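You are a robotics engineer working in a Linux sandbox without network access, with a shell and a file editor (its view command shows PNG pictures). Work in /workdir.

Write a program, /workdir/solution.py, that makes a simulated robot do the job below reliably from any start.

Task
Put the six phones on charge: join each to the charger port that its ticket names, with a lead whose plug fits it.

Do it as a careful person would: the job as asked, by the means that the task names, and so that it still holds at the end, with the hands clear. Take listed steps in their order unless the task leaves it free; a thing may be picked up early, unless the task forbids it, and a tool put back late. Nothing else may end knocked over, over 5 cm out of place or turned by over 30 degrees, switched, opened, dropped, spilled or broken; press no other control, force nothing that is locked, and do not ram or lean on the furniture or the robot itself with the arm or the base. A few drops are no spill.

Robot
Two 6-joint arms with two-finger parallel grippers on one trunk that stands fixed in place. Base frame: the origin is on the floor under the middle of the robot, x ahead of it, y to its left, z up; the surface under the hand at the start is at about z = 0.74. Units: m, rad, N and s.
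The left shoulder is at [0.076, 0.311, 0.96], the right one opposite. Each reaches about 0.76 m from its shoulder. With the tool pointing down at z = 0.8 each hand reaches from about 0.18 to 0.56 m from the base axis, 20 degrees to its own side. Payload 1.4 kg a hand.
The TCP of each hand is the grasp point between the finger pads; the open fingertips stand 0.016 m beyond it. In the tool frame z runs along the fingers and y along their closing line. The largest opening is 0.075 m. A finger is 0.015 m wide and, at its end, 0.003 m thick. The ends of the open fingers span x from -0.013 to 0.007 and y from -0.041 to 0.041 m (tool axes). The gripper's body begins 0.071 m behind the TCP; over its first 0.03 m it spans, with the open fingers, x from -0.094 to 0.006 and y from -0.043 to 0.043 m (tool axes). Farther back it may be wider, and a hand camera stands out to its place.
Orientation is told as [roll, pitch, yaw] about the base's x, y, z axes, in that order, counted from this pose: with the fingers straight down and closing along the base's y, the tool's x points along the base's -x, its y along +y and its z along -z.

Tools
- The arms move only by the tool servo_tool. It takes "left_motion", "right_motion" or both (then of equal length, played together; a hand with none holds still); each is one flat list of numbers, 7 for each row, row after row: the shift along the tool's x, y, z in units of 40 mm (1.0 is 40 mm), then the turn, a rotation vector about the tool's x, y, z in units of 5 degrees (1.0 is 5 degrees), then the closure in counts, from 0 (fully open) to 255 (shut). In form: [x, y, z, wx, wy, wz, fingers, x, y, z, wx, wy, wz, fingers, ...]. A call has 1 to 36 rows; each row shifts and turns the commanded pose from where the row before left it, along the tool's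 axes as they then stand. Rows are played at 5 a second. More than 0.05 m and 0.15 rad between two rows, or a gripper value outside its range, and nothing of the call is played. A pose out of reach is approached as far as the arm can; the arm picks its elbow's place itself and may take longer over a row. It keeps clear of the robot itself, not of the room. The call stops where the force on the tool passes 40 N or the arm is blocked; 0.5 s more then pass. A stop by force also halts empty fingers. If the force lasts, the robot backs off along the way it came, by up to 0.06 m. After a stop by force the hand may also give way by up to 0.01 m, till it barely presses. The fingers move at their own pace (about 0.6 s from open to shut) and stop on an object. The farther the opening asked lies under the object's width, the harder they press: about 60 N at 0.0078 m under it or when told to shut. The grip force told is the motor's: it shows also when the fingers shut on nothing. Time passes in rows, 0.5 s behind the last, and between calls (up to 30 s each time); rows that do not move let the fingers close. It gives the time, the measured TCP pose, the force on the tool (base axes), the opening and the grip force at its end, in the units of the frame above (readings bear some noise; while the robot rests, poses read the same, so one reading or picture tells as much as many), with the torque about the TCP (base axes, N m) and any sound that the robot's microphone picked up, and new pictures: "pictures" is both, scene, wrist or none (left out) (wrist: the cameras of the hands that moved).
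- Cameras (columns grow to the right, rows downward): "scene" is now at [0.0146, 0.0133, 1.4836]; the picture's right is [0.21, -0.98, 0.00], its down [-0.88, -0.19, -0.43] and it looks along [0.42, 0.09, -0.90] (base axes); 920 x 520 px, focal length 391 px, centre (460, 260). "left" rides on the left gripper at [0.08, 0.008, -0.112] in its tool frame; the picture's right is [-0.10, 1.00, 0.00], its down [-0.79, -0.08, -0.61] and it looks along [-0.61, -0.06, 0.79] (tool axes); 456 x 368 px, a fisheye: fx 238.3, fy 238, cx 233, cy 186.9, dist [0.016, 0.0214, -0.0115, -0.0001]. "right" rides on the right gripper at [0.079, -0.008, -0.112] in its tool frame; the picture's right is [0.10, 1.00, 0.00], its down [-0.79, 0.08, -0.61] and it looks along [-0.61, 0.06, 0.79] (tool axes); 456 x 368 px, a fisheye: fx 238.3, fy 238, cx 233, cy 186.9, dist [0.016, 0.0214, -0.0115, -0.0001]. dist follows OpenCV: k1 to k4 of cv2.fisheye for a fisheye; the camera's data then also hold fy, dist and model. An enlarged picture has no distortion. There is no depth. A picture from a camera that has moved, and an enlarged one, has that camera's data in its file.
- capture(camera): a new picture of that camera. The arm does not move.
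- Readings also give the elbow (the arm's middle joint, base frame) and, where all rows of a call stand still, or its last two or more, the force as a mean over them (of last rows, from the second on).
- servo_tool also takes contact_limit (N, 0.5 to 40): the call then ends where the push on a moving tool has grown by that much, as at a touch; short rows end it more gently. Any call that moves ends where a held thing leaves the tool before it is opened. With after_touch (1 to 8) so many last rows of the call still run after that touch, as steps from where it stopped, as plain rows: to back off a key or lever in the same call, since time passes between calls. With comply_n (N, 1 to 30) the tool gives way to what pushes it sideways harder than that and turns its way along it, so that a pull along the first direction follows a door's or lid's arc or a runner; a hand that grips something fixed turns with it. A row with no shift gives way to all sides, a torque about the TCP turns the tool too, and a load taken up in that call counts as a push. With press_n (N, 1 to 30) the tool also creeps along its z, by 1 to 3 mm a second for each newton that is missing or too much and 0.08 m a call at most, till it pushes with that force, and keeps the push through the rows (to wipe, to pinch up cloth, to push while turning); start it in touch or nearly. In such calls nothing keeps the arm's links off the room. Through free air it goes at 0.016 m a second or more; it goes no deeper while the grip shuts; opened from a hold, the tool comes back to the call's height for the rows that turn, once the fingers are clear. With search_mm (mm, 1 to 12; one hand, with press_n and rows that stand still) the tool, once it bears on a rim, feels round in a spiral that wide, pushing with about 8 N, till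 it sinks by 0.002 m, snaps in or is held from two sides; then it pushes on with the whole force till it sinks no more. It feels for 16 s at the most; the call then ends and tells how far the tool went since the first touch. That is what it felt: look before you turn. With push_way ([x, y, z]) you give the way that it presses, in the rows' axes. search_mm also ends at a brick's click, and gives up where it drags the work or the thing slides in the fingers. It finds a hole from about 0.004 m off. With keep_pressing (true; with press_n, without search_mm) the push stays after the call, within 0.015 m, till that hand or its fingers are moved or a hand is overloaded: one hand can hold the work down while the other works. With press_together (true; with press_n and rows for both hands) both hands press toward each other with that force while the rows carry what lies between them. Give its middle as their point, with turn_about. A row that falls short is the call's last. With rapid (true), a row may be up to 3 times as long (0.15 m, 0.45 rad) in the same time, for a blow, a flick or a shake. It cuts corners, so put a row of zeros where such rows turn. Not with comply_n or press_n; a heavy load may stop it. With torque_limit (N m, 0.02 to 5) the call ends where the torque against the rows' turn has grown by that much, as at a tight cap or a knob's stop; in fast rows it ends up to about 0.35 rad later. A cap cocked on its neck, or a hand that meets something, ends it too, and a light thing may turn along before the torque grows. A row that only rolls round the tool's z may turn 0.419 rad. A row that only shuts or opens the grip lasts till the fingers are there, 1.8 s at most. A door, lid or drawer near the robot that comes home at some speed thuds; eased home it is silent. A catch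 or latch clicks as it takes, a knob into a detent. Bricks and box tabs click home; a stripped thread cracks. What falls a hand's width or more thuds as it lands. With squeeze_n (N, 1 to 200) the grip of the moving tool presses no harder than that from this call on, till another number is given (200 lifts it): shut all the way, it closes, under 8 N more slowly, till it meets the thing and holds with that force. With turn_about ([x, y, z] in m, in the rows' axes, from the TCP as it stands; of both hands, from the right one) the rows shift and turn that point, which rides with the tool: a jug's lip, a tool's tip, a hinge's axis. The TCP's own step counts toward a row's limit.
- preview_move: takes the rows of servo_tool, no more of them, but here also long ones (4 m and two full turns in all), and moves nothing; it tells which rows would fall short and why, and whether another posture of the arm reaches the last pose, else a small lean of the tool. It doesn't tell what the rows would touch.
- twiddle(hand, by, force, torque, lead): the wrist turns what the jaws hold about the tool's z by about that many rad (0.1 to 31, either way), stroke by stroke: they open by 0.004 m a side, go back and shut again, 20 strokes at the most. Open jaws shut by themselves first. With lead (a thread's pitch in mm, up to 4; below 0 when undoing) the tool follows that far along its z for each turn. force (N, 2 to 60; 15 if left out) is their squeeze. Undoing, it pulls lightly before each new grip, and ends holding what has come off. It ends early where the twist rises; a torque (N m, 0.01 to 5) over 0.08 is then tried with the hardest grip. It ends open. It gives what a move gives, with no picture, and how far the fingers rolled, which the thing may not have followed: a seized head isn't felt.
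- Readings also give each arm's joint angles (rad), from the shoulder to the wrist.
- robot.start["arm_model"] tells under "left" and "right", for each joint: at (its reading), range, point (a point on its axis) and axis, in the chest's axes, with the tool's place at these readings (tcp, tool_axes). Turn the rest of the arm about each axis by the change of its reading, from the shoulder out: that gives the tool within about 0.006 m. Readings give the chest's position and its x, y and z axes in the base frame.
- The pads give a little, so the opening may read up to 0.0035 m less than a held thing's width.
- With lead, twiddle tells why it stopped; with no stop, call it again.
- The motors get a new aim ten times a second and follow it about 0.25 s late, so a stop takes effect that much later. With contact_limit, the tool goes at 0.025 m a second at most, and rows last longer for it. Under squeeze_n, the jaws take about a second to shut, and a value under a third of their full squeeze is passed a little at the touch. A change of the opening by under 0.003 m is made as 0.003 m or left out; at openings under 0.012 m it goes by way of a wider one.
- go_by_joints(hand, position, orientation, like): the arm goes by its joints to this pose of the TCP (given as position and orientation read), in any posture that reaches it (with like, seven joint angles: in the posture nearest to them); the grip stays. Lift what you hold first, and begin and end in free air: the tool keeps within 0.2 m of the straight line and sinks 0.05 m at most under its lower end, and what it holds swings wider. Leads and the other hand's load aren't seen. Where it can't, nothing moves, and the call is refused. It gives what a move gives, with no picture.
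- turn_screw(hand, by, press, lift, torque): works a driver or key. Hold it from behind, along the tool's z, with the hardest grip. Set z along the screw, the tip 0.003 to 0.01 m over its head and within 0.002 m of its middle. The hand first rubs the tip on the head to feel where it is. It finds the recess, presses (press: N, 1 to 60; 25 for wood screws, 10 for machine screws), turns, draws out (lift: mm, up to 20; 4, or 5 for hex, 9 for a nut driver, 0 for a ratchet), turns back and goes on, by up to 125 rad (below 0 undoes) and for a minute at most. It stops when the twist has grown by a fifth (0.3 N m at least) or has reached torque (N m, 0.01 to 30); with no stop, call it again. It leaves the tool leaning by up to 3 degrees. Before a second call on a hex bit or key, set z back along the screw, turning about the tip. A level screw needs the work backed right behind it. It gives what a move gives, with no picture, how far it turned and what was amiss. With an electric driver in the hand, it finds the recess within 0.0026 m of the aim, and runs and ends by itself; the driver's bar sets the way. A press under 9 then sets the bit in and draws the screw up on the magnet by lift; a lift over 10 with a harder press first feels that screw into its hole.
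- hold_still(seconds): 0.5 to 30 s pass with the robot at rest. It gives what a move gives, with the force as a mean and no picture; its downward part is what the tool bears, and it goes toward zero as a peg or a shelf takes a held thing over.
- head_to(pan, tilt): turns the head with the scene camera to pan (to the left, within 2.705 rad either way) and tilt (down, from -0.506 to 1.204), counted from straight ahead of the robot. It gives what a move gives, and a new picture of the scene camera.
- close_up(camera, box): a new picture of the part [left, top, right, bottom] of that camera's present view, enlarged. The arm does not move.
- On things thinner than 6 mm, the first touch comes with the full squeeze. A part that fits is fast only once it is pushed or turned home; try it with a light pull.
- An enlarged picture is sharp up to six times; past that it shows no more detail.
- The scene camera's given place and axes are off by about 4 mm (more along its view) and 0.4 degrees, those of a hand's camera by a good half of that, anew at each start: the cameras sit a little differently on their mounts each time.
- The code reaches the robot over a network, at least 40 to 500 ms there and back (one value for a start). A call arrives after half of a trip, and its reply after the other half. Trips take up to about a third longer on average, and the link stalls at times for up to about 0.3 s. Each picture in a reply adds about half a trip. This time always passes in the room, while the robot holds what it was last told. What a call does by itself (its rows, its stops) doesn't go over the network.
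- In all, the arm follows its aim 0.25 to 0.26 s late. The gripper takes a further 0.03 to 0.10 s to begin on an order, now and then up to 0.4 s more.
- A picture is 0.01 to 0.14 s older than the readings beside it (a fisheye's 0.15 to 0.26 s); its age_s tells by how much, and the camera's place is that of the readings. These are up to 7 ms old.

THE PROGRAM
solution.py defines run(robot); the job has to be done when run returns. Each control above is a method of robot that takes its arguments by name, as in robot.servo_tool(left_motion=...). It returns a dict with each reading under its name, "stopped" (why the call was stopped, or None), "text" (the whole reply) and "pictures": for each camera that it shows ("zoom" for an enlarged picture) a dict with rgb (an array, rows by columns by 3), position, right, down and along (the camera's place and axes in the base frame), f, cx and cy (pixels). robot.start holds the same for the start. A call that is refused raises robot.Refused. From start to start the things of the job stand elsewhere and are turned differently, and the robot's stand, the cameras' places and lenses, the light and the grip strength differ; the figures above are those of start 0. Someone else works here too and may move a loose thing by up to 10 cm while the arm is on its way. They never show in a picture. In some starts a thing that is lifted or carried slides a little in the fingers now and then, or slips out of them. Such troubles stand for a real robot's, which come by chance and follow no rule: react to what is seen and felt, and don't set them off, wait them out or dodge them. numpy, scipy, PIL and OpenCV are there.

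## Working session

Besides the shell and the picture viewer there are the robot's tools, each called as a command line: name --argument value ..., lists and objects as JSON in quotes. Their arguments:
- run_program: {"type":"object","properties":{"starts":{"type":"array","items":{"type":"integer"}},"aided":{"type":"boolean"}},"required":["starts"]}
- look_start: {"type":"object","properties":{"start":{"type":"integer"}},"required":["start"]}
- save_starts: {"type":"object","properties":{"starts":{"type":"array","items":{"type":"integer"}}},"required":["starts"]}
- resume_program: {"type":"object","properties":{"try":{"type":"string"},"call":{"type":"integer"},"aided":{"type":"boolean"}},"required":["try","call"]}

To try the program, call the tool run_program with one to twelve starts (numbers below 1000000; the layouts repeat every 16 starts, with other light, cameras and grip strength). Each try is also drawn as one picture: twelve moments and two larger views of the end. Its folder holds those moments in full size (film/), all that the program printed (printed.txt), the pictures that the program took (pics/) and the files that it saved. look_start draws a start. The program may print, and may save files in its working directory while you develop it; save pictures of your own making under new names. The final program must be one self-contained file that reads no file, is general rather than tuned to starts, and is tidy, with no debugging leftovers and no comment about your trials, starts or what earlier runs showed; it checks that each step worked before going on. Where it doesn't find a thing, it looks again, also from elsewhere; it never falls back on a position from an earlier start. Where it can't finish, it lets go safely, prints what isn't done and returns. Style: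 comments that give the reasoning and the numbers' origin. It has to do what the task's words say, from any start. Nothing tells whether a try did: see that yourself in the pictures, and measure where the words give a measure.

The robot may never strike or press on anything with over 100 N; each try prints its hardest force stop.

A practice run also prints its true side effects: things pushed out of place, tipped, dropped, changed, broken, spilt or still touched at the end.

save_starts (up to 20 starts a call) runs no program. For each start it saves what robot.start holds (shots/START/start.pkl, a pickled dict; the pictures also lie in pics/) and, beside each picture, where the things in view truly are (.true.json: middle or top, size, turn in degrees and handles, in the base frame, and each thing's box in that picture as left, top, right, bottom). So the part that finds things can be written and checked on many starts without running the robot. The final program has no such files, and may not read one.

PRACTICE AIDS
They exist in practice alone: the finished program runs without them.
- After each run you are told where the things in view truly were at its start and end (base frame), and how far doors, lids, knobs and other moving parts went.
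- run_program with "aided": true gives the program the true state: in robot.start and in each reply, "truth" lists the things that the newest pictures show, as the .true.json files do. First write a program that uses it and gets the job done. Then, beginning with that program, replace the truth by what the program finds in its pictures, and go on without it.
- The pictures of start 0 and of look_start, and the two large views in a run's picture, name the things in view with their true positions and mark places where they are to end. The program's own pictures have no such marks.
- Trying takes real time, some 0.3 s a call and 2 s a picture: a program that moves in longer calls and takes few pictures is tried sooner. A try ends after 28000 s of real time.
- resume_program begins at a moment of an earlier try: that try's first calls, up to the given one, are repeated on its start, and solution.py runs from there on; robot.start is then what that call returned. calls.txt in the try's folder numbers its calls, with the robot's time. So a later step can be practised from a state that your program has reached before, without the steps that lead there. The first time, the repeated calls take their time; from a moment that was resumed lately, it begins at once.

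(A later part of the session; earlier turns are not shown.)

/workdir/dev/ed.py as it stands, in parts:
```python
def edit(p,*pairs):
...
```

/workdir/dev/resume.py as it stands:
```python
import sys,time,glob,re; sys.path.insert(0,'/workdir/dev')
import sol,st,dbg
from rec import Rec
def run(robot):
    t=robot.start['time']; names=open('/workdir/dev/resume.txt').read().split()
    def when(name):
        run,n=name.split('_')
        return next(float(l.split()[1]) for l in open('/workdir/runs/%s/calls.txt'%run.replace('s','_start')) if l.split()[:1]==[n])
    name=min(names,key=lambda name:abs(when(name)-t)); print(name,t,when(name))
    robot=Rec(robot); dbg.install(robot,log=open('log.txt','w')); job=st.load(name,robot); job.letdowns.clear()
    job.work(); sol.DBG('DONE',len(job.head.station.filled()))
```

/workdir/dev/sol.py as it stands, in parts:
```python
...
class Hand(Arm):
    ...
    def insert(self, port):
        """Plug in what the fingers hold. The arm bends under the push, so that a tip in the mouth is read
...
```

```bash
cd /workdir && cat src/h_job.py
```

```text
# ---------------------------------------------------------------- the job

MAT_SPOTS = [(-125, 215, 0), (-125, -215, 0), (-310, 200, 0), (-310, -200, 0)]  # four enlarged pictures show the mat
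TRIES = 20   # for each port
LEG = 235.0  # a lead between two ports forms a V with legs of this length, from 40 mm before each port
LOOP = 60.0  # and they are shorter by this much where its ends have changed sides, which throws a loop


def leg(port, bend_y, length):
    """Points about 1 mm apart along a cord that hangs from a port and runs to a bend on the mat."""
    out, aside = port.place - 40 * X, bend_y - port.place[1]
    bend = out + (-np.sqrt(max(length ** 2 - aside ** 2, 0)), aside, 0)
    return np.vstack([np.linspace(port.place, out, 40), np.linspace(out, bend, int(length))])


def cover(points, plug):
    """How much cords, given by a point for each mm, are in the way at a plug: 1 for one that
    lies across it, and more for one that lies along it, as the fingers cannot get past that."""
    x, y, _ = (carry(inverse(plug.footing()), points)).T
    return np.exp(-((x - 4) / 40) ** 2 - (y / 25) ** 2).sum() / 44


def trailed(chain, shifts):
    """Where a limp chain of points comes to lie when its first one is moved, for each of the shifts."""
    chains, lengths = np.tile(chain, (len(shifts), 1, 1)), np.linalg.norm(np.diff(chain, axis=0), axis=1)
    for _ in range(10):
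        chains[:, 0] += shifts / 10
        for k, length in enumerate(lengths):
            link = chains[:, k + 1] - chains[:, k]
            chains[:, k + 1] = chains[:, k] + link * length / (np.linalg.norm(link, axis=1, keepdims=True) + 1e-9)
    return chains


class Job:
    def __init__(self, robot):
        self.mishaps = Setback, robot.Refused
        self.head = Head(robot)
        self.hands = [Hand(robot, side) for side in ("left", "right")]
        self.table = None
        self.leads = {}         # colour: the two ports that it is to join
        self.looped = {}        # colour: whether its ends have to change sides for that
        self.tries = Counter()  # by port
        self.reasons = {}       # port: what last went wrong with it
        self.letdowns = []      # places at which a plug or a cord could not be taken
        self.snapped = {}       # port: the colour of the plug that was heard to go home in it
        self.suspects = []      # ports whose plugs may have come loose
        self.nudges = Counter()  # how often a port's plug was seen askew, before and after the last one went in
        self.busy = None        # the hand that is not parked

    def look(self):
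        self.table = Table([self.head.zoom(spot, 460) for spot in MAT_SPOTS], self.head.station)
        SHOW('image', 'plan', flatten(self.table.views, lattice(np.arange(-330.0, 60), np.arange(-460.0, 460), 5))[::-1, ::-1])

    def share_out(self):
        """Give each phone a lead that fits it, so that the leads have the least way to go."""
        self.look()
        cost, sides = np.zeros((2, len(COLOURS), len(self.head.jobs)))
        for i, colour in enumerate(COLOURS):
            found = {kind: self.table.sightings(colour, kind) for kind in SHAPES}
            DBG(colour, {kind: [round(float(plug.quality), 2) for plug in found[kind]] for kind in found})
            for j, (phone, port) in enumerate(self.head.jobs):
                for wide, plug in product(found["wide"][:1], found[phone.kind]):
                    if np.linalg.norm(plug.middle - wide.middle) > 15:
                        way = (plug.middle[1] - phone.place[1]) ** 2 + (wide.middle[1] - port.place[1]) ** 2
                        if way / 3000 ** 2 - plug.quality < cost[i, j]:
                            cost[i, j] = way / 3000 ** 2 - plug.quality
                            sides[i, j] = (plug.middle - wide.middle)[1] * (phone.place - port.place)[1]
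        leads, jobs = linear_sum_assignment(cost)
        self.leads = {list(COLOURS)[i]: self.head.jobs[j] for i, j in zip(leads, jobs)}
        self.looped = {list(COLOURS)[i]: sides[i, j] < 0 for i, j in zip(leads, jobs)}
        DBG({colour: job[0].name for colour, job in self.leads.items()})
        return cost[leads, jobs].max() < -0.8

    def check_ports(self):
        """Note which plugs are still in their ports. A plug pops as its catch lets go, so that each
        pop which no empty port accounts for makes suspects of those that aren't seen to be straight and home."""
        pops = sum(hand.heard.pop("pop", 0) for hand in self.hands)
        doubts, finished = {}, all(port.colour for ports in self.leads.values() for port in ports)
        for port, colour in self.snapped.items():
            plug = self.table.at_port(port, colour)
            DBG('at', port.name, plug, '%.2f x %.1f a %.1f' % (plug.quality, plug.pose[0, 3], heading(plug.pose) / DEG))
            if self.table.gapes(port):
                if port.colour: DBG('NOTE lost', port.name, plug)
                port.colour, pops = None, pops - bool(port.colour)
            elif plug.quality > 0.6:
                if not port.colour: DBG('NOTE back', port.name, plug)
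                port.colour = colour
                # A plug that is home is seen to within half a millimetre and 3 degrees, which is asked of all
                # in the end. One that a springy cord keeps askew is not pushed home over and over.
                doubts[port] = max(-plug.pose[0, 3], abs(heading(plug.pose)) / (7 * DEG))
                if doubts[port] > (0.55 if finished else 1) + 0.4 * self.nudges[port, finished]:
                    self.nudges[port, finished] += 1
                    self.suspects.append(port)
            else:  # another cord may cover it, and a black plug hardly shows before a dark cradle
                doubts[port] = 0.6
        if pops > 0:
            self.suspects = sorted((port for port in doubts if doubts[port] > 0.5), key=doubts.get)
        self.suspects = [port for port in dict.fromkeys(self.suspects) if port.colour and self.tries[port] < TRIES]

    @contextmanager
    def noting(self, place):
        """Remember where the fingers got nothing, so that the next try is made in another way."""
        try:
            yield
        except Setback:
            self.letdowns.append(place)
            raise

    def letdowns_at(self, place):
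        return sum(np.linalg.norm(place - other) < 12 for other in self.letdowns)

    def loose_plugs(self, table):
        """For each empty port the best sighting of its plug."""
        plugs = {}
        for colour, ports in self.leads.items():
            taken = []
            for port in sorted(ports, key=lambda port: port.kind != "wide"):  # a wide plug passes for any other
                seen = [plug for plug in ([] if port.colour else table.sightings(colour, port.kind))
                        if all(np.linalg.norm(plug.middle - other.middle) > 15 for other in taken)]
                for plug in seen:
                    plug.quality -= 0.12 * self.letdowns_at(plug.middle)
                if seen:
                    plugs[port] = max(seen, key=lambda plug: plug.quality)
                    taken.append(plugs[port])
        return plugs

    def look_again(self, plug, port):
        """Look for a port's plug with the hands' cameras, which see past other cords and in another light."""
        seen = [plug] if plug else []
        for hand in sorted(self.hands, key=lambda hand: -hand.sign * port.place[1]):
            if all(plug.quality < 1 for plug in seen):
                self.busy = hand
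                plugs = self.loose_plugs(Table(hand.overlook(), self.head.station))
                DBG('NOTE again', hand.side, *[(p.middle.round()[:2], round(heading(p.pose) / DEG), round(float(p.quality), 2)) for p in seen + [plugs[port]] * (port in plugs)] if port in plugs else [])
                seen += [plugs[port]] if port in plugs else []
        if not seen:
            self.tries[port] += 5  # looking changes nothing on the mat
            raise Setback("its plug was not found")
        return max(seen, key=lambda plug: plug.quality)

    def course(self, colour, loose, plugs):
        """Where a lead will lie when all but its loose ends are in. With one end in, the cord
        runs straight back from the port, as far as the other plug lets its bend come along."""
        ends = self.leads[colour]
        if all((port in loose) == (port in plugs) for port in ends):
            return self.table.cords[colour]
        if loose:
            (free,), (fast,) = loose, set(ends) - loose
            y = plugs[free].middle[1]
            return leg(fast, y + np.clip(fast.place[1] - y, -150, 150), LEG)
        middle = np.mean([port.place[1] for port in ends])
        return np.vstack([leg(port, middle, LEG - LOOP * self.looped[colour]) for port in ends])

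    def next_port(self, plugs):
        """The first step of the order in which the plugs are least hemmed in when their turn comes."""
        solids = {port: self.head.station.plug_in(port) for port in plugs}
        above = {port: {other for other in plugs if other is not port
                        and clearance(plug.grasp(), plug.shape.width + SPARE, solids[other]) < 3}
                 for port, plug in plugs.items()}
        on_top = {port: self.table.lying_on(plug) for port, plug in plugs.items()}
        near = {port: ramp(plug.middle[0], -100, -30) for port, plug in plugs.items()}

        @cache
        def effect(colour, loose, port):
            """How much a lead with these ends loose covers a port's plug, how much
            it is dragged along when that plug is taken, and what else speaks against it."""
            plug, points = plugs[port], self.course(colour, loose, plugs)
            if colour != plug.colour:  # half done leads get plaited
                dragged = ramp(on_top[port][colour], 0, 3) * sum(0.5 + near[end] for end in loose)
                return cover(points, plug), dragged, 0.1 * (len(loose) == 1) * (1 + sum(near[end] for end in loose))
            if points is self.table.cords[colour]:
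                return 0, 0, 0
            return cover(points, plug), 0, 0.5 * near[port]  # the second plug creeps forward

        def trouble(port, todo):
            """Plugs near the station count most, as there is least room, and none at all under another plug.
            The later a lead is dragged, the more cords there are for its plugs to end up under."""
            effects = [effect(colour, todo & set(ends), port) for colour, ends in self.leads.items()]
            covered, dragged, other = np.sum(effects, 0)
            return (covered * (1 + covered) / 2 * (1 + near[port]) + dragged * (2 - len(todo) / 8)
                    + other + 10 * bool(above[port] - todo))

        @cache
        def least(todo):
            return min((trouble(port, todo) + least(todo - {port}) for port in todo), default=0)

        todo = frozenset(plugs)
        turn = min(self.tries[port] // 6 for port in plugs)  # after six tries the others go first
        DBG('plan %.1f' % least(todo))
        return min((port for port in plugs if self.tries[port] // 6 == turn),
                   key=lambda port: trouble(port, todo) + least(todo - {port}) + 0.01 * trouble(port, todo))

    def approach(self, plug, clutter, askew, leeway):
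        """Where the fingers can land clear of everything, how far they then have to slide the plug back to shed
        the cords that lie across its nose, and the room that they have. A mm of room is worth `leeway` mm of way."""
        opening, solids = plug.shape.width + SPARE, self.head.station.obstacles()
        # Close to the station they take it farther back, at a flatter angle, and more squarely to the face.
        for back, flatter, squarer in ((0, 0, 0), (2, 5, 0), (4, 10, 0), (5, 10, 12)):
            skew = np.clip(-heading(plug.pose) / DEG, -max(squarer, askew), max(squarer, askew))
            plug.hold = rigid(-back * X) @ turned(Z, skew * DEG) @ turned(Y, (askew / 3 - flatter) * DEG)
            if clearance(plug.grasp(), opening - 4, solids) > 1:
                break
        options = []
        for landing in range(-42, 22, 3):
            tool = plug.grasp(landing)
            firm = min(clearance(pose, opening - 4, solids) for pose in (tool, plug.grasp()))
            room = min(clearance(tool, opening, clutter), 7) if firm > 1 else firm - 10
            options.append((room - abs(landing) / leeway, landing, room))
        _, landing, room = max(options)
        nose = GRIP_AT * plug.shape.length + plug.shape.tip + 8
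        x, y, _ = carry(inverse(plug.footing()), clutter).T
        across = x[(x > landing) & (x < nose) & (np.abs(y) < plug.shape.width / 2 + 3)]
        return landing, nose - across.min(initial=nose), room

    def tow(self, plug, cord, clutter, dangle):
        """Draw a plug that is hemmed in back by its cord, to where there is room for the fingers. They take
        the nearest free stretch of the cord and go a way that stays clear of the others."""
        solids = self.head.station.obstacles()
        clutter = clutter[np.linalg.norm(clutter - plug.middle, axis=1) < 320]

        def room(place, opening):
            firm = clearance(grasp_pose(place), opening, solids)
            return min(clearance(grasp_pose(place), opening, clutter), 5) if firm > 2 else -np.inf

        def outcome(tail, front):
            """What the plug's new place is worth: the fingers should have room,
            and the plug should face the station and stay well ahead of the robot's body."""
            yaw = np.arctan2(*(front - tail)[1::-1])
            place = rigid(front + GRIP_AT * (tail - front)) @ turned(Z, yaw)
            free = np.mean([room(place @ rigid(aside * Y), plug.shape.width + SPARE) for aside in (-6, 0, 6)])
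            return 1.5 * max(free, -8) - max(abs(yaw) / DEG - 45, 0) / 5 - max(-170 - place[0, 3], 0) / 3

        body, options = carry(plug.footing(), np.outer((GRIP_AT - 1, GRIP_AT), plug.shape.length * X)), []
        for count, facing in product(range(2, len(cord)), (0, np.pi)):
            start = cord[count] @ turned(Z, facing)
            taking = room(start, CORD + SPARE) - 3 * self.letdowns_at(start[:3, 3])
            if taking < -1.5 or not any(hand.can_grasp(grasp_pose(start)) for hand in self.hands):
                continue
            # Next to the plug the cord is too stiff to be drawn sideways.
            pulls = [pull for pull in product(range(-125, 126, 25), (45, 80)) if abs(pull[0]) <= 10 + 10 * count]
            shifts = np.array([-length * (cord[count] @ turned(Z, angle * DEG))[:3, 0] for angle, length in pulls])
            chains = trailed(np.vstack([[place[:3, 3] for place in cord[count:1:-3]], body]), shifts)
            for (angle, length), shift, chain in zip(pulls, shifts, chains):
                way = [rigid(shift * part) @ start for part in (0, 0.3, 0.6, 1)]
                passing = np.mean([room(place, CORD + SPARE) for place in way[1:]])
                overruns = any(np.linalg.norm(place[:3, 3] - plug.middle) < 20 for place in way[1:])
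                effort = count / 3 + abs(angle) / 25 + length / 30 + facing + 20 * overruns
                options.append((2 * taking + passing + outcome(*chain[-2:]) - effort, way, shift))
        for worth, way, shift in sorted(options, key=lambda option: -option[0])[:150]:
            for hand in sorted(self.hands, key=lambda hand: -hand.sign * way[0][1, 3]):
                if worth > -np.inf and all(hand.can_grasp(grasp_pose(place)) for place in way):
                    DBG('NOTE tow', hand.side, way[0][:3, 3].round()[:2], shift.round()[:2], round(worth), 'DANGLE' * dangle)
                    self.busy = hand
                    with self.noting(way[0][:3, 3]):
                        hand.tow(way[0], shift, dangle)
                    return True
        return False

    def choose_grasp(self, plug, port, clutter):
        """A wrist cannot roll all the way round. So a plug that points away is taken askew, for the pads to turn it
        into line, or else from its nose. Returns the plug as it is to be taken, the approach and the hands that can."""
        # Ploughing up to a plug may push it away by its own cord, so some of the later tries come straight down on it.
        options, leeway = [], 1 if self.tries[port] > 3 and self.tries[port] % 2 == 0 else 15
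        for cost, way, askew in ((0, plug, 0), (1, plug, 15), (2, plug, 28), (6, plug.about_face(), 0)):
            taken = copy(way)
            landing, slide, room = self.approach(taken, clutter, askew, leeway)
            hands = [hand for hand in self.hands
                     if all(hand.can_grasp(taken.grasp(ahead)) for ahead in (landing, 0, -slide))]
            cost += 3 * (not any(hand.can_serve(port) for hand in hands)) + 10 * (not hands)
            options.append((cost, taken, (landing, slide, room), hands))
            if cost == 0:
                break
        return min(options, key=lambda option: option[0])[1:]

    def connect(self, plug, port):
        """Plug in a plug, or else bring it into a better place for the next try."""
        if not plug or plug.quality < 1 and port in self.reasons:
            plug = self.look_again(plug, port)
        cord = self.table.cord_behind(plug)
        clutter = self.table.clutter(plug, cord)
        taken, (landing, slide, room), hands = self.choose_grasp(plug, port, clutter)
        from_nose = taken.pose[:3, 0] @ plug.pose[:3, 0] < 0
        DBG('MOVE', plug, plug.middle.round()[:2], round(heading(plug.pose) / DEG), port.name, [hand.side[0] for hand in hands], 'q%.2f' % plug.quality, 'land %d slide %.0f room %.0f' % (landing, slide, room), 'REVERSED' * bool(from_nose), 'HOLD%d/%d' % (-taken.hold[0, 3], heading(taken.hold) / DEG) if np.any(taken.hold != np.eye(4)) else '')
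        # A plug that is hemmed in is towed on two tries out of three, one that points away on one.
        barred, tries = not hands or room < -8, self.tries[port]
        hemmed_in = room < -0.5 or self.letdowns_at(plug.middle)
        averted = from_nose or abs(heading(plug.pose)) > 80 * DEG and not any(hand.can_serve(port) for hand in hands)
        stuck = tries > 6 and tries % 3 == 1  # whatever keeps going wrong, the lead is then laid anew
        if barred or stuck or (tries % 3 if hemmed_in else averted and tries % 3 == 0):
            if self.tow(plug, cord, clutter, dangle=stuck):
                return
        with self.noting(plug.middle):
            if barred:
                raise Setback(f"neither the {plug} nor its cord can be reached")
            side = plug.middle[1] + port.place[1]
            self.busy = max(hands, key=lambda hand: (hand.can_serve(port), hand.sign * side))
            self.busy.pick(taken, landing, slide, wary=tries < 15)
        if from_nose:
            headings = np.copysign(np.arange(140, 90, -10), heading(taken.pose))  # turned as far as the wrist goes
            self.busy.put_down(self.table.clear_spots(plug.colour, plug.middle[1]), headings, run_up=-60)
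        elif not self.busy.can_serve(port) or plug.kind == "pin" and taken.hold[0, 3] < -3:
            # It is laid out for the other hand, or for a better hold: a slim plug held by its tail tips under the push.
            DBG('NOTE handed over')
            self.busy.put_down(self.table.clear_spots(plug.colour, port.place[1]))
        else:
            self.busy.insert(port)
            self.snapped[port] = port.colour

    def reseat(self, plug, port):
        self.busy = max(self.hands, key=lambda hand: (hand.can_serve(port), hand.sign * port.place[1]))
        DBG('MOVE', plug, 'reseat', port.name, [self.busy.side])
        if self.busy.reseat(plug, port):
            self.suspects.clear()

    def attempt(self, step, plug, port):
        """Run one step, and leave the hand empty and parked whatever comes of it."""
        self.tries[port] += 1
        self.busy = None
        try:
            step(plug, port)
        except self.mishaps as setback:
            DBG('SETBACK', setback)
            self.reasons[port] = setback
            if self.busy and self.busy.plug and not port.colour:
                with suppress(*self.mishaps):
                    self.busy.put_down(self.table.clear_spots(self.busy.plug.colour, port.place[1]))
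        if self.busy:
            self.busy.withdraw()

    def prepare(self):
        for hand in self.hands:
            hand.park()
        if not any(self.head.survey() and self.share_out() for _ in range(3)):
            raise Setback("the charger, six phones and their leads were not all found")
        for hand in self.hands:
            try:
                hand.calibrate(self.head)
            finally:
                hand.withdraw()

    def work(self):
        while True:
            self.look()
            self.check_ports()
            if self.suspects:
                port = self.suspects.pop()
                self.attempt(self.reseat, self.table.at_port(port, port.colour), port)
                continue
            empty = [port for ports in self.leads.values() for port in ports
                     if not port.colour and self.tries[port] < TRIES]
            if not empty:
                return
            plugs = {port: plug for port, plug in self.loose_plugs(self.table).items() if port in empty}
            port = self.next_port(plugs) if plugs else empty[0]
            self.attempt(self.connect, plugs.get(port), port)


def run(robot):
    job = Job(robot)
    try:
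        job.prepare()
        job.work()
    except job.mishaps as setback:
        print("Not done:", setback)
    for phone, port in job.head.jobs:
        reasons = [str(job.reasons.get(end, "no plug went in")) for end in (phone, port) if not end.colour]
        if reasons:
            print(f"Not done: {phone.name} is not joined to {port.name} ({'; '.join(reasons)}).")
    DBG('DONE', len(job.head.station.filled()))
```

```bash
cd /workdir && cat src/g_hand.py
```

```text
# ---------------------------------------------------------------- handling a plug

CLEAR = 110.0    # height of the TCP on its way across the table
CARRY = 70.0     # and with a plug, so as to lift little of the lead
SPARE = 14.0     # the fingers come down open by this much more than what they are to take
CORD = 4.0       # a cord's thickness
NIP = 2.0        # an opening that holds a cord without crushing it
LOOK = 13.0      # at this height the fingertips are just over the plugs on the mat
PLOUGH = 5.0     # at this height the fingertips pass over a cord on the mat, where lower down they would drag it
RUB = 3.5        # N, the push under which the tip is rubbed over a port
JAB = 7.0        # N more after each stroke, so that a tip which has caught goes in before it is rubbed out again
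HOME = 21.0      # N, the push that seats every kind of plug; from about 26 N the arm counts as blocked
# The pads fix a plug sideways. The mat gives its height and pitch at the grasp, but it may slide later.
AT_GRASP = spread((4, 0.3, 1.2), (3, 3, 1.5))
AFTER_CARRYING = spread((3, 0.3, 2.5), (3, 5, 1.5))


def swung(pose, point, turn):
    """A pose turned about a point."""
    return rigid(point) @ turn @ rigid(-point) @ pose


def raised(pose, height):
    return rigid(Z * (height - pose[2, 3])) @ pose


class Hand(Arm):
    """An arm at work: picks a plug off the mat, keeps track of how it sits, and plugs it in."""

    def __init__(self, robot, side):
        super().__init__(robot, side)
        self.station = None
        self.eye = None      # where the head camera is
        self.mat = None      # the mat's colour in this hand's camera
        self.plug = None     # what the fingers hold, its pose in the camera's frame
        self.grasped = None  # that pose as it was at the grasp
        self.leaning = 1     # the side to which a plug was last leant over

    def calibrate(self, head):
        """Look at the station from all round, so that the filter learns the arm's errors. The first look takes
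        in a phone, as the charger's row of ports fits just as well when it is shifted by one."""
        def sees_station(place, yaw, aim, width=240):
            self.move(hand_pose(mirror * place, self.sign * yaw * DEG, TILT))
            return self.locate(self.look(mirror * (10, aim, 35), width), self.station, least_share=0.8)

        def sees_fingertips(place):
            if not sees_station(place, 0, 0):
                return False
            view = self.look(carry(self.pose, (0, 0, 10)), 110)
            self.locate(view, self.station)
            return self.find_fingertips(view)

        self.station, self.foot, self.eye = head.station, head.correction, head.overview.pose[:3, 3]
        mirror = np.array([1, self.sign, 1])
        for y in (125, 200, 90, 260):
            self.forget()
            self.move(hand_pose(mirror * (-150, 200, 130), 0, TILT), hold=0)
            if (sees_station((-120, y, 80), 0, y, 300)
                    and any(sees_fingertips(place) for place in ((-50, 0, 56), (-44, 17, 54), (-52, 34, 60)))
                    and sees_station((-60, 250, 60), 0, 250)
                    and sees_station((-140, 200, 60), -35, 60)
                    and sees_station((-130, 60, 60), 35, 170)):
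                break
        else:
            raise Setback(f"the {self.side} hand's camera does not find the station")
        # The mat is what is grey under the hand; leads cover a good part of it.
        view = self.look(mirror * (10, 170, 35), 240)
        level = self.pose @ rigid(turn=FINGERS_DOWN) @ turned(Y, TILT)
        under = carry(level, lattice(np.arange(80), np.arange(-60, 60), 0))
        colours = flatten([view], under * (1, 1, 0)).reshape(-1, 3)
        colours = colours[colours.any(1)]
        tint = np.abs(colours @ OPPONENTS) / colours.mean(1)
        self.mat = np.median(colours[tint <= max(0.2, np.percentile(tint, 20))], axis=0)
        DBG('mat', self.mat)

    def overlook(self):
        """Pictures of this hand's side of the mat, from a place at which the fingers hide none of it."""
        self.move(hand_pose((-170, 170 * self.sign, 230), 0, 0))
        self.locate(self.look((10, 170 * self.sign, 35), 500), self.station)
        views = [self.look((x, y * self.sign, 0), 300) for x, y in product((-80, -220), (-60, 130, 320))]
        self.park()
        return views

    def can_grasp(self, tool):
        """Low over the table the robot's own body is in the way; the limits are those that preview_move tells."""
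        camera, fingers = carry(inverse(self.foot) @ tool, [self.mount[:3, 3], FINGERTIP])[:, 0]
        return camera > 205 and fingers > 255 and all(self.reaches(raised(tool, height)) for height in (15, CARRY))

    def can_serve(self, port):
        return self.reaches(grasp_pose(rigid(port.place + (-18, 0, -4))))

    def hover(self, goal, opening, height):
        """Come from the side to a height above a pose, and take the bearings there."""
        self.park()
        self.closure = 255 * (1 - opening / FULL_OPENING)
        self.move(raised(goal, CLEAR), raised(goal, height))
        ahead = carry(goal, FINGERTIP) * (1, 1, 0) + (50, 0, 30)
        self.locate(self.look(ahead, 260), self.station)

    def find(self, plug, error, maybe_propped=False):
        """Correct a plug's pose, which may be off by some mm, with the hand's camera. The head camera
        takes it to lie flat, but other cords may prop up all of it, or its tail, along that line of sight."""
        view = self.look(plug.middle, 70)
        sight = (self.eye - plug.middle) @ plug.pose[:3, :3] / (self.eye - plug.middle)[2]
        ways = block_diag([sight], [np.cross(sight, X) / plug.shape.length, X * DEG])

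        def fit(*propped):  # mm of the whole, mm more of the tail, degrees of roll
            doubt = spread((error, error, 1.2), (3, 3, 5)) + any(propped) * ways.T @ np.diag([2, 3, 10]) ** 2 @ ways
            pose, _, share = fit_plug(view, self.mat, plug.colour, plug.kind, plug.pose @ motion(propped @ ways), doubt,
                                      (2 * error, 1.3 * error, 0.7 * error, 1, 0.6), self.fingers())
            return share - 0.12 * any(propped), pose

        fits = [fit(0, 0, 0)]
        if maybe_propped and fits[0][0] < 0.7:
            fits += [fit(whole, tail, roll) for whole, tail, roll in product((0, 4, 9), (-4, 0, 6, 12), (0, -20, 20))
                     if whole + tail >= 0]
            if max(share for share, _ in fits) < 0.55 and plug.kind != "pin":  # it may have rolled on its side
                fits += [fit(whole, tail, roll) for whole, tail, roll in product((3, 8), (0, 6), (-50, 50, 90))]
        share, pose = max(fits, key=lambda pair: pair[0])
        DBG('see', plug, 'share %.2f' % share, as_six(inverse(plug.pose) @ pose) / np.r_[1, 1, 1, [DEG] * 3], 'first %.2f' % fits[0][0])
        SHOW('seen', view, pose, plug)
        if share < 0.35:
            raise Setback(f"the {plug} is not where it was seen")
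        plug.pose = pose

    def land(self, goal):
        """Bring the fingertips down. Where they are to be on the mat, touching it gets their height right."""
        if carry(goal, FINGERTIP)[2] > 1:
            DBG('NOTE propped', carry(goal, FINGERTIP)[2].round(1))
            self.move(goal, speed=8)
        else:
            self.move(rigid(-2 * Z) @ goal, speed=8, hold=0)
            self.press(rigid(-2 * Z) @ goal, FINGERTIP, [-2 * Z], hold=2)
        DBG('down', as_six(inverse(goal) @ self.pose) / np.r_[1, 1, 1, [DEG] * 3], 'z', carry(self.pose, FINGERTIP)[2])

    def pick(self, plug, landing, slide, wary):
        """Take a plug off the mat. To get past other cords the fingers may land so far ahead of their
        place and plough to it, and then slide the plug back by so much before they lift it."""
        self.hover(plug.grasp(landing), plug.shape.width + SPARE, 52)
        self.find(plug, 3, maybe_propped=True)
        self.move(rigid(LOOK * Z) @ plug.grasp(landing))
        self.find(plug, 1.5)
        self.move(rigid(LOOK * Z) @ plug.grasp(landing))
        if landing:
            self.move(rigid(PLOUGH * Z) @ plug.grasp(landing), rigid(PLOUGH * Z) @ plug.grasp(), speed=8)
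            self.find(plug, 3)
        self.land(plug.grasp())
        self.close_on(plug)
        self.lift(slide, wary)

    def reseat(self, plug, port):
        """Take a plug that may have come loose in its port, and push it home again. It is not
        pulled out first, as that would drag the phone along. Returns whether it snapped in."""
        skew = heading(plug.pose) if plug.quality > 0.6 else 0
        plug.pose = rigid(port.place + X * min(plug.pose[0, 3], 0)) @ turned(Z, skew)
        self.hover(plug.grasp(), plug.shape.width + 9, CARRY)  # the neighbours leave no more room
        self.move(rigid(12 * Z) @ plug.grasp())
        self.locate(self.look(port.place, 230), self.station)
        # What the head camera takes for a gap may be a drooping tail.
        view, doubt = self.look(plug.middle, 70), spread((1.5, 0.5, 0.5), (2, 5, 3))
        guesses = [plug.pose] + [rigid(port.place - X) @ turned(Z, skew) @ turned(Y, pitch * DEG)
                                 for pitch in (-20, -10, 10)]
        pose, _, share = max((fit_plug(view, self.mat, plug.colour, plug.kind, guess, doubt, (2, 1.3, 0.8, 0.6),
                                       self.fingers()) for guess in guesses), key=lambda fit: fit[2])
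        plug.pose = pose if share > 0.7 else plug.pose
        DBG('NOTE droop %.2f' % share, pose[:3, 3] - port.place, as_six(pose)[3:] / DEG)
        SHOW('seen', view, pose, plug)
        self.move(rigid(12 * Z) @ plug.grasp(), rigid(-2 * Z) @ plug.grasp(), speed=5)
        self.close_on(plug)
        self.plug.pose = inverse(self.camera(self.errors)) @ raised(self.held(), plug.pose[2, 3])  # the port bears it
        snapped = self.drive_home(port, (0, 3))
        self.let_go()
        return snapped

    def close_on(self, plug):
        shape = plug.shape
        self.grip(0 if plug.kind == "pin" else NIP)  # 8 mm under its width give the full squeeze
        DBG('grip', self.opening, self.squeeze)
        # A plug that has rolled on its side is taken all the same: laid down elsewhere, it rolls back.
        if not shape.height - 3 < self.opening < shape.width + 0.5:
            raise Setback(f"the fingers closed on something else than the {plug}")
        # The pads centre the plug and turn it into line with them; the fingertips are level with its underside.
        hand = self.pose
        spot = carry(hand, carry(inverse(hand), plug.middle) * (1, 0, 1))
        on_mat = plug.footing()[2, 3] == 0
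        spot[2] = carry(hand, FINGERTIP)[2] + shape.height / 2 + on_mat * abs(plug.pitch) * shape.length / 2
        yaw = np.arctan2(-hand[0, 1], hand[1, 1])
        lying = rigid(spot) @ turned(Z, yaw) @ turned(Y, plug.pitch) @ rigid(-shape.middle)
        self.plug = Plug(plug.colour, plug.kind, inverse(self.camera(self.errors)) @ lying)
        self.grasped = self.plug.pose

    def on_its_side(self):
        return self.opening < self.plug.shape.width - 2.6  # the pads give by about a millimetre

    def check_for_cord(self, view, *stretches):
        """Give up if another lead shows on each of these stretches of the held plug's top (shares of its length)."""
        shape, areas = self.plug.shape, []
        half = shape.width / 2 - 0.7  # short of the bevel
        for stretch in stretches:
            top = corners(-shape.length * np.array(stretch), (-half, half), [shape.height / 2])
            areas.append(strange_area(view, self.mat, self.plug.colour, carry(self.held(), top), self.fingers()))
        DBG('strange', np.round(areas))
        if min(areas) > 5.5 and not self.on_its_side():  # a cord makes up 7 square mm or more, shade up to 4
            raise Setback(f"a cord is caught on the {self.plug}")

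    def lift(self, slide, wary):
        """Slide the plug back by so much and lift it. A cord that lies along it between the fingers, or stays
        on its nose, would be pulled out of its port; a wary hand then puts the plug back."""
        start, rear, front = self.pose, (0.72, 0.4), (0.4, 0)
        slid = rigid(PLOUGH * Z - slide * np.cross(start[:3, 1], Z)) @ start
        try:
            view = self.measure(AT_GRASP)
            self.grasped = self.plug.pose
            if wary:
                self.check_for_cord(view, rear, front)
            self.move(slid, rigid(12 * Z) @ slid, speed=12)
            if wary:
                self.check_for_cord(self.measure(AFTER_CARRYING), front)
            self.move(raised(slid, CARRY), speed=20, hold=2)
        except Setback:
            self.move(rigid(PLOUGH * Z) @ start, start, speed=10, hold=0)
            self.let_go()
            raise

    def tow(self, footing, shift, dangle):
        """Take a cord at a place and draw it along the mat, so that its plug trails after it.
        The plug may first be left to dangle, which lets a twisted cord unwind."""
        goal = grasp_pose(footing)
        self.hover(goal, CORD + SPARE, 52)
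        self.move(rigid(LOOK * Z) @ goal)
        self.land(goal)
        self.grip(NIP)
        DBG('NOTE tow grip', self.opening, self.squeeze)
        try:
            if not 1 < self.squeeze < 11:  # one cord is held with 4 to 9 N
                raise Setback("the fingers did not close on one cord")
            pose = rigid(LOOK * Z) @ self.pose  # lower down the fingers would sweep other cords along
            self.move(raised(pose, CLEAR) if dangle else pose, rigid(shift) @ pose, speed=10)
        finally:
            self.grip(CORD + SPARE)

    def held(self):
        """The held plug's pose in the station frame."""
        return self.camera(self.errors) @ self.plug.pose

    def holding_at(self, pose):
        """The tool pose that puts the held plug at a pose."""
        return pose @ inverse(self.held()) @ self.pose

    def measure(self, doubt):
        """Find how the plug sits in the fingers, and return the picture. A knock may have tipped it or the cord's
        twist rolled it. A pin plug is round to the touch and may sit at any roll, which doesn't matter."""
        plug, shape = self.plug, self.plug.shape
        view = self.look(carry(self.held(), shape.middle), 45)
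        guess = view.pose @ self.grasped

        def fit(roll, pitch):
            start = guess @ swung(turned(X, roll * DEG), -GRIP_AT * shape.length * X, turned(Y, pitch * DEG))
            wider = doubt + spread(0, (8 * bool(roll), 0, 0))
            pose, _, share = fit_plug(view, self.mat, plug.colour, plug.kind, start, wider,
                                      (4, 2.5, 1.5, 0.8, 0.5, 0.5), self.fingers(0.1), shaded=True)
            return share - 0.1 * bool(pitch or roll and plug.kind != "pin"), pose

        rolls = (0, -22, 22, 45) if plug.kind == "pin" else (0, -12, 12, -24, 24)
        fits = [fit(roll, 0) for roll in rolls[:4 if plug.kind == "pin" else 1]]
        if max(share for share, _ in fits) < 0.75:
            fits += [fit(roll, pitch) for roll, pitch in product(rolls, (0, -10, 10, 20))]
        plug.quality, pose = max(fits, key=lambda pair: pair[0])
        DBG('in hand share %.2f' % plug.quality, as_six(inverse(guess) @ pose) / np.r_[1, 1, 1, [DEG] * 3], 'first %.2f' % fits[0][0])
        SHOW('held', view, pose, plug)
        if plug.kind == "pin":
            pose = pose @ turned(X, -as_six(inverse(guess) @ pose)[3])
        plug.pose = inverse(view.pose) @ pose
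        return view

    def tip(self, port):
        """Where the held plug's tip is, counted from a port's mouth."""
        return carry(self.held(), self.plug.shape.tip * X) - port.place

    def sight(self, port, width):
        """Take the bearings at a port, from what shows past the held plug. Returns whether the station is in place."""
        shape = self.plug.shape
        view = self.look(port.place if width > 100 else carry(self.held(), (-5, 0, 3)), width)
        both = np.array([-1, 1])
        body = corners((-shape.length - 15, 1), both * (shape.width / 2 + 1), both * (shape.height / 2 + 0.3))
        return self.locate(view, self.station, [carry(self.held(), solid) for solid in (body, shape.metal)], least=7)

    def at_port(self, port, x, y=0.0, z=0.0):
        """The tool pose that holds the plug straight with its tip so far from a port's mouth."""
        return self.holding_at(rigid(port.place + (x - self.plug.shape.tip, y, z)))

    def lean(self, goal, forces, towards=None):
        """Press with the held plug's tip."""
        point = carry(inverse(self.pose) @ self.held(), self.plug.shape.tip * X)
        return self.press(goal, point, forces, towards)

    def scrub(self, port, half_width, top):
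        """Rub the tip up the face in a zigzag under a light push, till it is read at a height. It is
        tapered, so that it drops into the mouth where it passes within a millimetre, and then stays there."""
        forward, sideways, upwards, high = RUB, {1: 0.8, -1: -0.8}, 0.0, 0
        for count, z in enumerate(np.arange(-2.6, top + 3, 0.6)):
            side = (-1) ** count
            y, force = side * half_width, np.array([forward, sideways[side], upwards])
            forces = force + np.outer((0, 0, 0.5, 1, 1, 0.5, 0), JAB * X)
            if not self.lean(self.at_port(port, 0.5, y, z), forces, self.at_port(port, 0.5, y, z + 1.5)):
                return
            tip = self.tip(port)
            DBG('scrub %.1f %.1f' % (y, z), tip, force)
            # The forces make up for the tip's friction and for what the joints' lag is off by.
            sideways[side] = np.clip(sideways[side] + 0.15 * (y - tip[1]), -2.5, 2.5)
            upwards = np.clip(upwards + 0.15 * (z - tip[2]), -2.5, 2.5)
            forward = min(forward + 0.8 * (tip[0] < -1), 2 * RUB)
            high += tip[2] > top and z > top - 1
            if tip[0] > 4.5 or high == 2:
                return

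    def push(self, port, depth, force, rock=0):
        """Push along a port, or pull, and ease off again, all in one call: a pause under load counts as blocked.
        Meanwhile the plug may be rocked about the mouth by some degrees, which frees a tip that is wedged."""
        phases = np.pad(np.arange(16 if rock else 1) * np.pi / 4, (7, 3))
        shares = np.r_[np.linspace(1 / 6, 1, 7), np.ones(len(phases) - 10), 0.7, 0.35, 0.05]
        turns = rock * DEG * (np.outer(-np.sin(phases), Y) + np.outer(np.sin(phases / 2) / 2, Z))
        goals = [swung(self.at_port(port, depth), port.place, motion(np.r_[0, 0, 0, turn])) for turn in turns]
        self.lean(goals, np.outer(force * shares, X))
        DBG('pushed', force, rock, self.tip(port))

    def drive_home(self, port, rocks):
        """Push till the port's catch snaps, which is the proof that the plug is fast, or till it
        shows that the tip is not in the mouth. Returns whether it snapped."""
        self.heard["snap"] = 0
        for count, rock in enumerate(rocks):
            if np.abs(self.tip(port)[1:]).max() > 8:  # it has slid off; a tip in the mouth is read within 6.5 mm
                break
            self.push(port, self.plug.shape.tip - 2, HOME + count, rock)
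            if self.heard["snap"] or self.tip(port)[0] < 3.5:
                break
        DBG('RESULT', self.plug, 'rock', rock, self.tip(port), bool(self.heard["snap"]))
        return bool(self.heard["snap"])

    def back_out(self, port):
        """Draw the tip straight out: rising with it still in would lift a phone out of its cradle."""
        for pull in (3, 6, 10, 15):
            if self.tip(port)[0] > 3.5:
                self.push(port, -2, -pull, 3)
        self.move(self.at_port(port, -15, 0, -1), speed=8)

    def present(self, port):
        """Hold the plug up short of its port, and check that it sits so that the hand can take it home."""
        shape = self.plug.shape
        y = self.sign * max(self.sign * port.place[1], -30)  # the far ports are at the end of the arm's reach
        self.move(hand_pose((-105, y, CARRY), 0, 15 * DEG))
        self.jump(self.command)
        if self.on_its_side():
            raise Setback(f"the {self.plug} is on its side or has slipped")
        self.measure(AFTER_CARRYING)
        home = self.at_port(port, shape.tip)
        top = CHARGER_TOP if port in self.station.charger else PHONE_TOP
        face = lattice(0, np.arange(-20, 21) + port.place[1], top)
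        DBG('room', clearance(home, self.opening, face), 'tilt', np.arcsin(home[0, 2]) / DEG, 'roll', np.arcsin(home[2, 1]) / DEG)
        # Tilted by more than 48 degrees, the hand has its camera down among the cords.
        if not (self.plug.quality > 0.3 and 15 * DEG < np.arcsin(home[0, 2]) < 48 * DEG
                and self.reaches(home, 0.3) and clearance(home, self.opening, face) > 0):
            raise Setback(f"the {self.plug} sits badly in the fingers")

    def insert(self, port):
        """Plug in what the fingers hold. The arm bends under the push, so that a tip in the mouth is read
        a little above it; each further attempt rubs a wider band, and up to another height."""
        usual = {"wide": 0.5, "small": 0.7, "pin": 1.5}[port.kind]
        for attempt, top in enumerate(usual + np.array([0, 1.3, -0.5])):
            self.present(port)
            self.move(self.at_port(port, -35, 0, 15), self.at_port(port, -12, 0, 0))
            self.sight(port, 230)
            self.move(self.at_port(port, -4, 1.5 * self.sign, -2.5), speed=6)
            seen = self.sight(port, 70)
            DBG('before', self.tip(port))
            self.move(self.at_port(port, -1, 0, -3), hold=0)
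            self.scrub(port, 2.5 + 0.4 * attempt, top)
            if self.drive_home(port, (0, 3, 5, 7)):
                port.colour = self.plug.colour
                self.let_go()
                return
            self.back_out(port)
            if not seen and port in self.station.phones:  # a phone that rides on its cradle's posts is shoved back in
                DBG('NOTE shove')
                self.move(self.at_port(port, -20, 8, 7), speed=8)
                self.lean(self.at_port(port, 0, 8, 7), np.outer((1, 2, 3, 4, 5, 5, 3, 0), X))
                self.move(self.at_port(port, -20, 8, 7), speed=8)
        raise Setback(f"the {self.plug} does not go into {port.name}")

    def put_down(self, spots, headings=(0, -40, 40), run_up=0):
        """Lay the held plug on the mat, at the first spot and with the first heading that are within reach.
        A run-up along that heading makes its cord trail straight, so that it doesn't swing the plug round again.
        A plug that is on its side is leant over till it falls flat, to the left and the right by turns."""
        self.leaning *= -1
        lean = self.on_its_side() * self.leaning
        back = rigid(-25 * X * (self.held()[0, 3] > -25)) @ self.pose  # it may stick in a port
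        way = [back, raised(back, 18)] * bool(self.held()[2, 3] > 12)
        for spot, angle in product(spots, headings) if way else ():
            footing = rigid(spot + (2 + 3 * abs(lean)) * Z) @ turned(Z, angle * DEG)
            goal = grasp_pose(footing @ turned(X, 30 * DEG * lean))
            behind = rigid(-run_up * footing[:3, 0]) @ goal
            if self.can_grasp(goal) and self.can_grasp(behind):
                way = [back, raised(back, CARRY), raised(behind, CARRY), raised(behind, 35), raised(goal, 35), goal]
                break
        try:
            if way:
                self.move(*way, speed=20)
        except Setback:  # the lead is snagged and doesn't reach that far
            self.move(raised(self.pose, 18), hold=0)
        self.let_go()

    def let_go(self):
        """Open no wider than needed, as the cradles' posts stand close by, and rise off the plug."""
        self.plug = None
        self.press(self.pose, FINGERTIP, [0 * X])
        self.grip(self.opening + 6)
        self.move(rigid((-5, 0, 30)) @ self.pose, speed=10, hold=0)

    def withdraw(self):
        """Get clear with empty fingers, from wherever the hand is."""
        self.plug = None
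        if self.squeeze > 1:
            self.grip(self.opening + 6)
        self.play([rigid(Z * max(0, CLEAR - self.pose[2, 3]) - 10 * X) @ self.command], hold=0)
        self.grip(40)  # wide enough to drop a cord that clings
        self.park()
```

```bash
cd /workdir && python3 - <<'E'
import sys; sys.path.insert(0,'dev')
from ed import edit
edit('h_job.py',("""                if doubts[port] > (0.55 if finished else 1) + 0.4 * self.nudges[port, finished]:
""","""                limit = (0.55 if finished else 1) + 0.4 * self.nudges[port, finished]
                if doubts[port] > limit and port not in self.suspects:
"""))
E
python3 dev/build.py && cp dev/resume.py solution.py && ls dev/states 2>/dev/null | tail; cat dev/st.py | head -40
```

```text
first14.pkl
first15.pkl
first2.pkl
first3.pkl
first4.pkl
first5.pkl
first6.pkl
first7.pkl
first8.pkl
first9.pkl
"""Load a saved job state into the current module."""
import sys,pickle; sys.path.insert(0,'/workdir/dev')
import sol, numpy as np
def load(name,robot=None):
    class U(pickle.Unpickler):
        def find_class(s,m,n): return super().find_class('sol' if m.startswith('old') else m,n)
        def persistent_load(s,i): return robot if i=='robot' else None
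    job=U(open(f'/workdir/dev/states/{name}.pkl','rb')).load()
    if not hasattr(job,'looped'): job.looped={c:ends[0].place[1]>0 for c,ends in job.leads.items()}
    job.__dict__.setdefault('nudges',sol.Counter()); job.mishaps=(sol.Setback,getattr(robot,'Refused',sol.Setback))
    for h in job.hands: h.__dict__.setdefault('leaning',1)
    return job
def seen(name):
    """The job with the table as the next look showed it."""
    import rec
    run,n=name.split('_'); R=rec.Replay('/workdir/runs/'+run.replace('s','_start')); R.n=int(n)
    job=load(name,R); job.look(); job.check_ports(); return job
```

resume_program --try "055_start215" --call 788

```text
start 215: the program ran to its end; ended at 1417 s after 44 calls; force stops 0; side effects: none; picture: runs/056_start215/film.png
truly, at the start (base frame, m): white lead middle [0.324, 0.064, 0.744]; white wide plug middle [0.455, 0.006, 0.744], turned -122.0 degrees; white small plug middle [0.433, -0.029, 0.744], turned -123.0 degrees; black lead middle [0.297, 0.249, 0.742]; black wide plug middle [0.414, 0.332, 0.744], turned -63.0 degrees; black pin plug middle [0.437, 0.297, 0.744], turned -63.0 degrees; yellow lead middle [0.317, -0.173, 0.743]; yellow wide plug middle [0.458, -0.207, 0.744], turned -112.0 degrees; yellow small plug middle [0.437, -0.247, 0.744], turned -108.0 degrees; teal lead middle [0.367, 0.109, 0.743]; teal wide plug middle [0.487, 0.187, 0.744], turned -67.0 degrees; teal small plug middle [0.505, 0.15, 0.744], turned -67.0 degrees; pink lead middle [0.311, 0.1, 0.745]; pink wide plug middle [0.447, 0.146, 0.744], turned -79.0 degrees; pink small plug middle [0.454, 0.104, 0.744], turned -78.0 degrees; brown lead middle [0.304, -0.196, 0.743]
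truly, at the end (base frame, m): white lead middle [0.432, -0.058, 0.751]; white wide plug middle [0.531, 0.105, 0.772], turned -90.0 degrees; white small plug middle [0.531, -0.146, 0.772], turned -90.0 degrees; black lead middle [0.428, 0.135, 0.753]; black wide plug middle [0.531, 0.003, 0.772], turned -90.0 degrees; black pin plug middle [0.535, 0.271, 0.772], turned -89.0 degrees; yellow lead middle [0.411, -0.162, 0.754]; yellow wide plug middle [0.531, -0.031, 0.772], turned -90.0 degrees; yellow small plug middle [0.531, -0.234, 0.772], turned -90.0 degrees; teal lead middle [0.482, 0.178, 0.75]; teal wide plug middle [0.53, 0.071, 0.772], turned -90.0 degrees; teal small plug middle [0.531, 0.359, 0.772], turned -90.0 degrees; pink lead middle [0.447, 0.055, 0.755]; pink wide plug middle [0.53, -0.065, 0.772], turned -90.0 degrees; pink small plug middle [0.531, 0.186, 0.772], turned -89.0 degrees; brown lead middle [0.438, -0.133, 0.756]
055s215_788 1339.4 1339.4
```

```bash
cd /workdir && cut -c1-170 runs/056_start215/log.txt | grep -E 'droop|reseat|RESULT|SETBACK|DONE|NOTE|pushed|grip| at ' | head -60
```

```text
[4] at phone 4 from the left white small plug 1.00 x 0.2 a -0.7
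[4] at phone 1 from the left teal small plug 1.00 x 0.5 a 1.1
[4] at charger port 6 pink wide plug 1.00 x -0.7 a -2.6
[4] at charger port 1 white wide plug 1.00 x 0.2 a 0.3
[4] at phone 3 from the left pink small plug 1.00 x -0.0 a 1.2
[4] at charger port 2 teal wide plug 1.00 x 0.1 a 0.5
[4] at charger port 5 yellow wide plug 1.00 x -0.9 a 9.0
[4] at charger port 4 black wide plug 0.93 x 0.5 a 0.1
[4] at phone 2 from the left black pin plug 0.38 x 1.0 a 1.3
[4] at phone 5 from the left yellow small plug 1.00 x -0.1 a 0.0
[4] at charger port 3 brown wide plug 1.00 x 0.3 a 0.3
[4] at phone 6 from the left brown pin plug 0.69 x 0.5 a -1.0
[4] MOVE yellow wide plug reseat charger port 5 ['right']
[7] locate right at [-21. -54.  73.] n 166 share 1.00 d [ 0.18 -0.58  0.33] [-0.07 -0.02  0.03] sig [1.05 1.16 1.22]
[9] locate right at [-20. -54.  57.] n 154 share 0.94 d [ 0.18 -0.62 -0.01] [-0.04  0.02 -0.07] sig [0.92 0.8  1.19]
[10] NOTE droop 1.00 [-1.06 -0.62 -0.1 ] [-0.07  0.29  8.75]
[12] grip 14.9 51.3
[13] pushed 21.0 0 [9.15 1.11 0.85]
[14] pushed 22.0 3 [10.91 -1.08  2.51]
[14] RESULT yellow wide plug rock 3 [10.91 -1.08  2.51] False
[24] at phone 4 from the left white small plug 1.00 x 0.2 a -0.7
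[24] at phone 1 from the left teal small plug 1.00 x 0.4 a 1.1
[24] at charger port 6 pink wide plug 1.00 x -0.7 a -2.6
[24] at charger port 1 white wide plug 1.00 x 0.2 a 0.3
[24] at phone 3 from the left pink small plug 1.00 x -0.0 a 1.3
[24] at charger port 2 teal wide plug 1.00 x 0.1 a 0.5
[24] at charger port 5 yellow wide plug 1.00 x 0.2 a -0.2
[24] at charger port 4 black wide plug 0.92 x 0.5 a 0.1
[24] at phone 2 from the left black pin plug 0.38 x 1.0 a 1.4
[24] at phone 5 from the left yellow small plug 1.00 x -0.1 a -0.1
[24] at charger port 3 brown wide plug 1.00 x 0.3 a 0.3
[24] at phone 6 from the left brown pin plug 0.69 x 0.5 a -0.9
[24] MOVE pink wide plug reseat charger port 6 ['right']
[27] locate right at [-21. -83.  73.] n 144 share 1.00 d [ 0.1  -0.7   0.09] [-0.06  0.03 -0.01] sig [1.03 1.15 1.18]
[29] locate right at [-21. -84.  58.] n 149 share 1.00 d [ 0.14 -0.33  0.37] [-0.   -0.01 -0.02] sig [0.94 0.78 1.15]
[30] NOTE droop 1.00 [-0.66  0.3   0.08] [-0.1  -3.42 -2.43]
[32] grip 14.9 51.6
[33] pushed 21.0 0 [ 9.96 -1.03  1.09]
[34] pushed 22.0 3 [9.82 0.12 2.3 ]
[34] RESULT pink wide plug rock 3 [9.82 0.12 2.3 ] False
[44] at phone 4 from the left white small plug 1.00 x 0.2 a -0.7
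[44] at phone 1 from the left teal small plug 1.00 x 0.5 a 1.0
[44] at charger port 6 pink wide plug 1.00 x 0.4 a -0.1
[44] at charger port 1 white wide plug 1.00 x 0.2 a 0.3
[44] at phone 3 from the left pink small plug 1.00 x -0.0 a 1.2
[44] at charger port 2 teal wide plug 1.00 x 0.1 a 0.6
[44] at charger port 5 yellow wide plug 1.00 x 0.3 a -0.2
[44] at charger port 4 black wide plug 0.92 x 0.5 a 0.1
[44] at phone 2 from the left black pin plug 0.38 x 1.0 a 1.4
[44] at phone 5 from the left yellow small plug 1.00 x -0.1 a -0.0
[44] at charger port 3 brown wide plug 1.00 x 0.3 a 0.3
[44] at phone 6 from the left brown pin plug 0.69 x 0.5 a -1.0
[44] DONE 12
```

resume_program --try "055_start215" --call 635

```text
start 215: the program ran to its end; ended at 1286 s after 116 calls; force stops 0; side effects: none; picture: runs/057_start215/film.png
truly, at the start (base frame, m): white lead middle [0.324, 0.064, 0.744]; white wide plug middle [0.455, 0.006, 0.744], turned -122.0 degrees; white small plug middle [0.433, -0.029, 0.744], turned -123.0 degrees; black lead middle [0.297, 0.249, 0.742]; black wide plug middle [0.414, 0.332, 0.744], turned -63.0 degrees; black pin plug middle [0.437, 0.297, 0.744], turned -63.0 degrees; yellow lead middle [0.317, -0.173, 0.743]; yellow wide plug middle [0.458, -0.207, 0.744], turned -112.0 degrees; yellow small plug middle [0.437, -0.247, 0.744], turned -108.0 degrees; teal lead middle [0.367, 0.109, 0.743]; teal wide plug middle [0.487, 0.187, 0.744], turned -67.0 degrees; teal small plug middle [0.505, 0.15, 0.744], turned -67.0 degrees; pink lead middle [0.311, 0.1, 0.745]; pink wide plug middle [0.447, 0.146, 0.744], turned -79.0 degrees; pink small plug middle [0.454, 0.104, 0.744], turned -78.0 degrees; brown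 lead middle [0.304, -0.196, 0.743]
truly, at the end (base frame, m): white lead middle [0.444, -0.064, 0.752]; white wide plug middle [0.531, 0.105, 0.772], turned -90.0 degrees; white small plug middle [0.532, -0.146, 0.772], turned -90.0 degrees; black lead middle [0.428, 0.135, 0.753]; black wide plug middle [0.531, 0.003, 0.772], turned -90.0 degrees; black pin plug middle [0.535, 0.271, 0.772], turned -89.0 degrees; yellow lead middle [0.427, -0.157, 0.754]; yellow wide plug middle [0.531, -0.031, 0.772], turned -90.0 degrees; yellow small plug middle [0.531, -0.234, 0.772], turned -90.0 degrees; teal lead middle [0.482, 0.178, 0.75]; teal wide plug middle [0.53, 0.071, 0.772], turned -90.0 degrees; teal small plug middle [0.531, 0.359, 0.772], turned -90.0 degrees; pink lead middle [0.447, 0.054, 0.755]; pink wide plug middle [0.531, -0.065, 0.772], turned -90.0 degrees; pink small plug middle [0.531, 0.186, 0.772], turned -89.0 degrees; brown lead middle [0.445, -0.141, 0.759]
055s215_635 1076.5 1076.5
```

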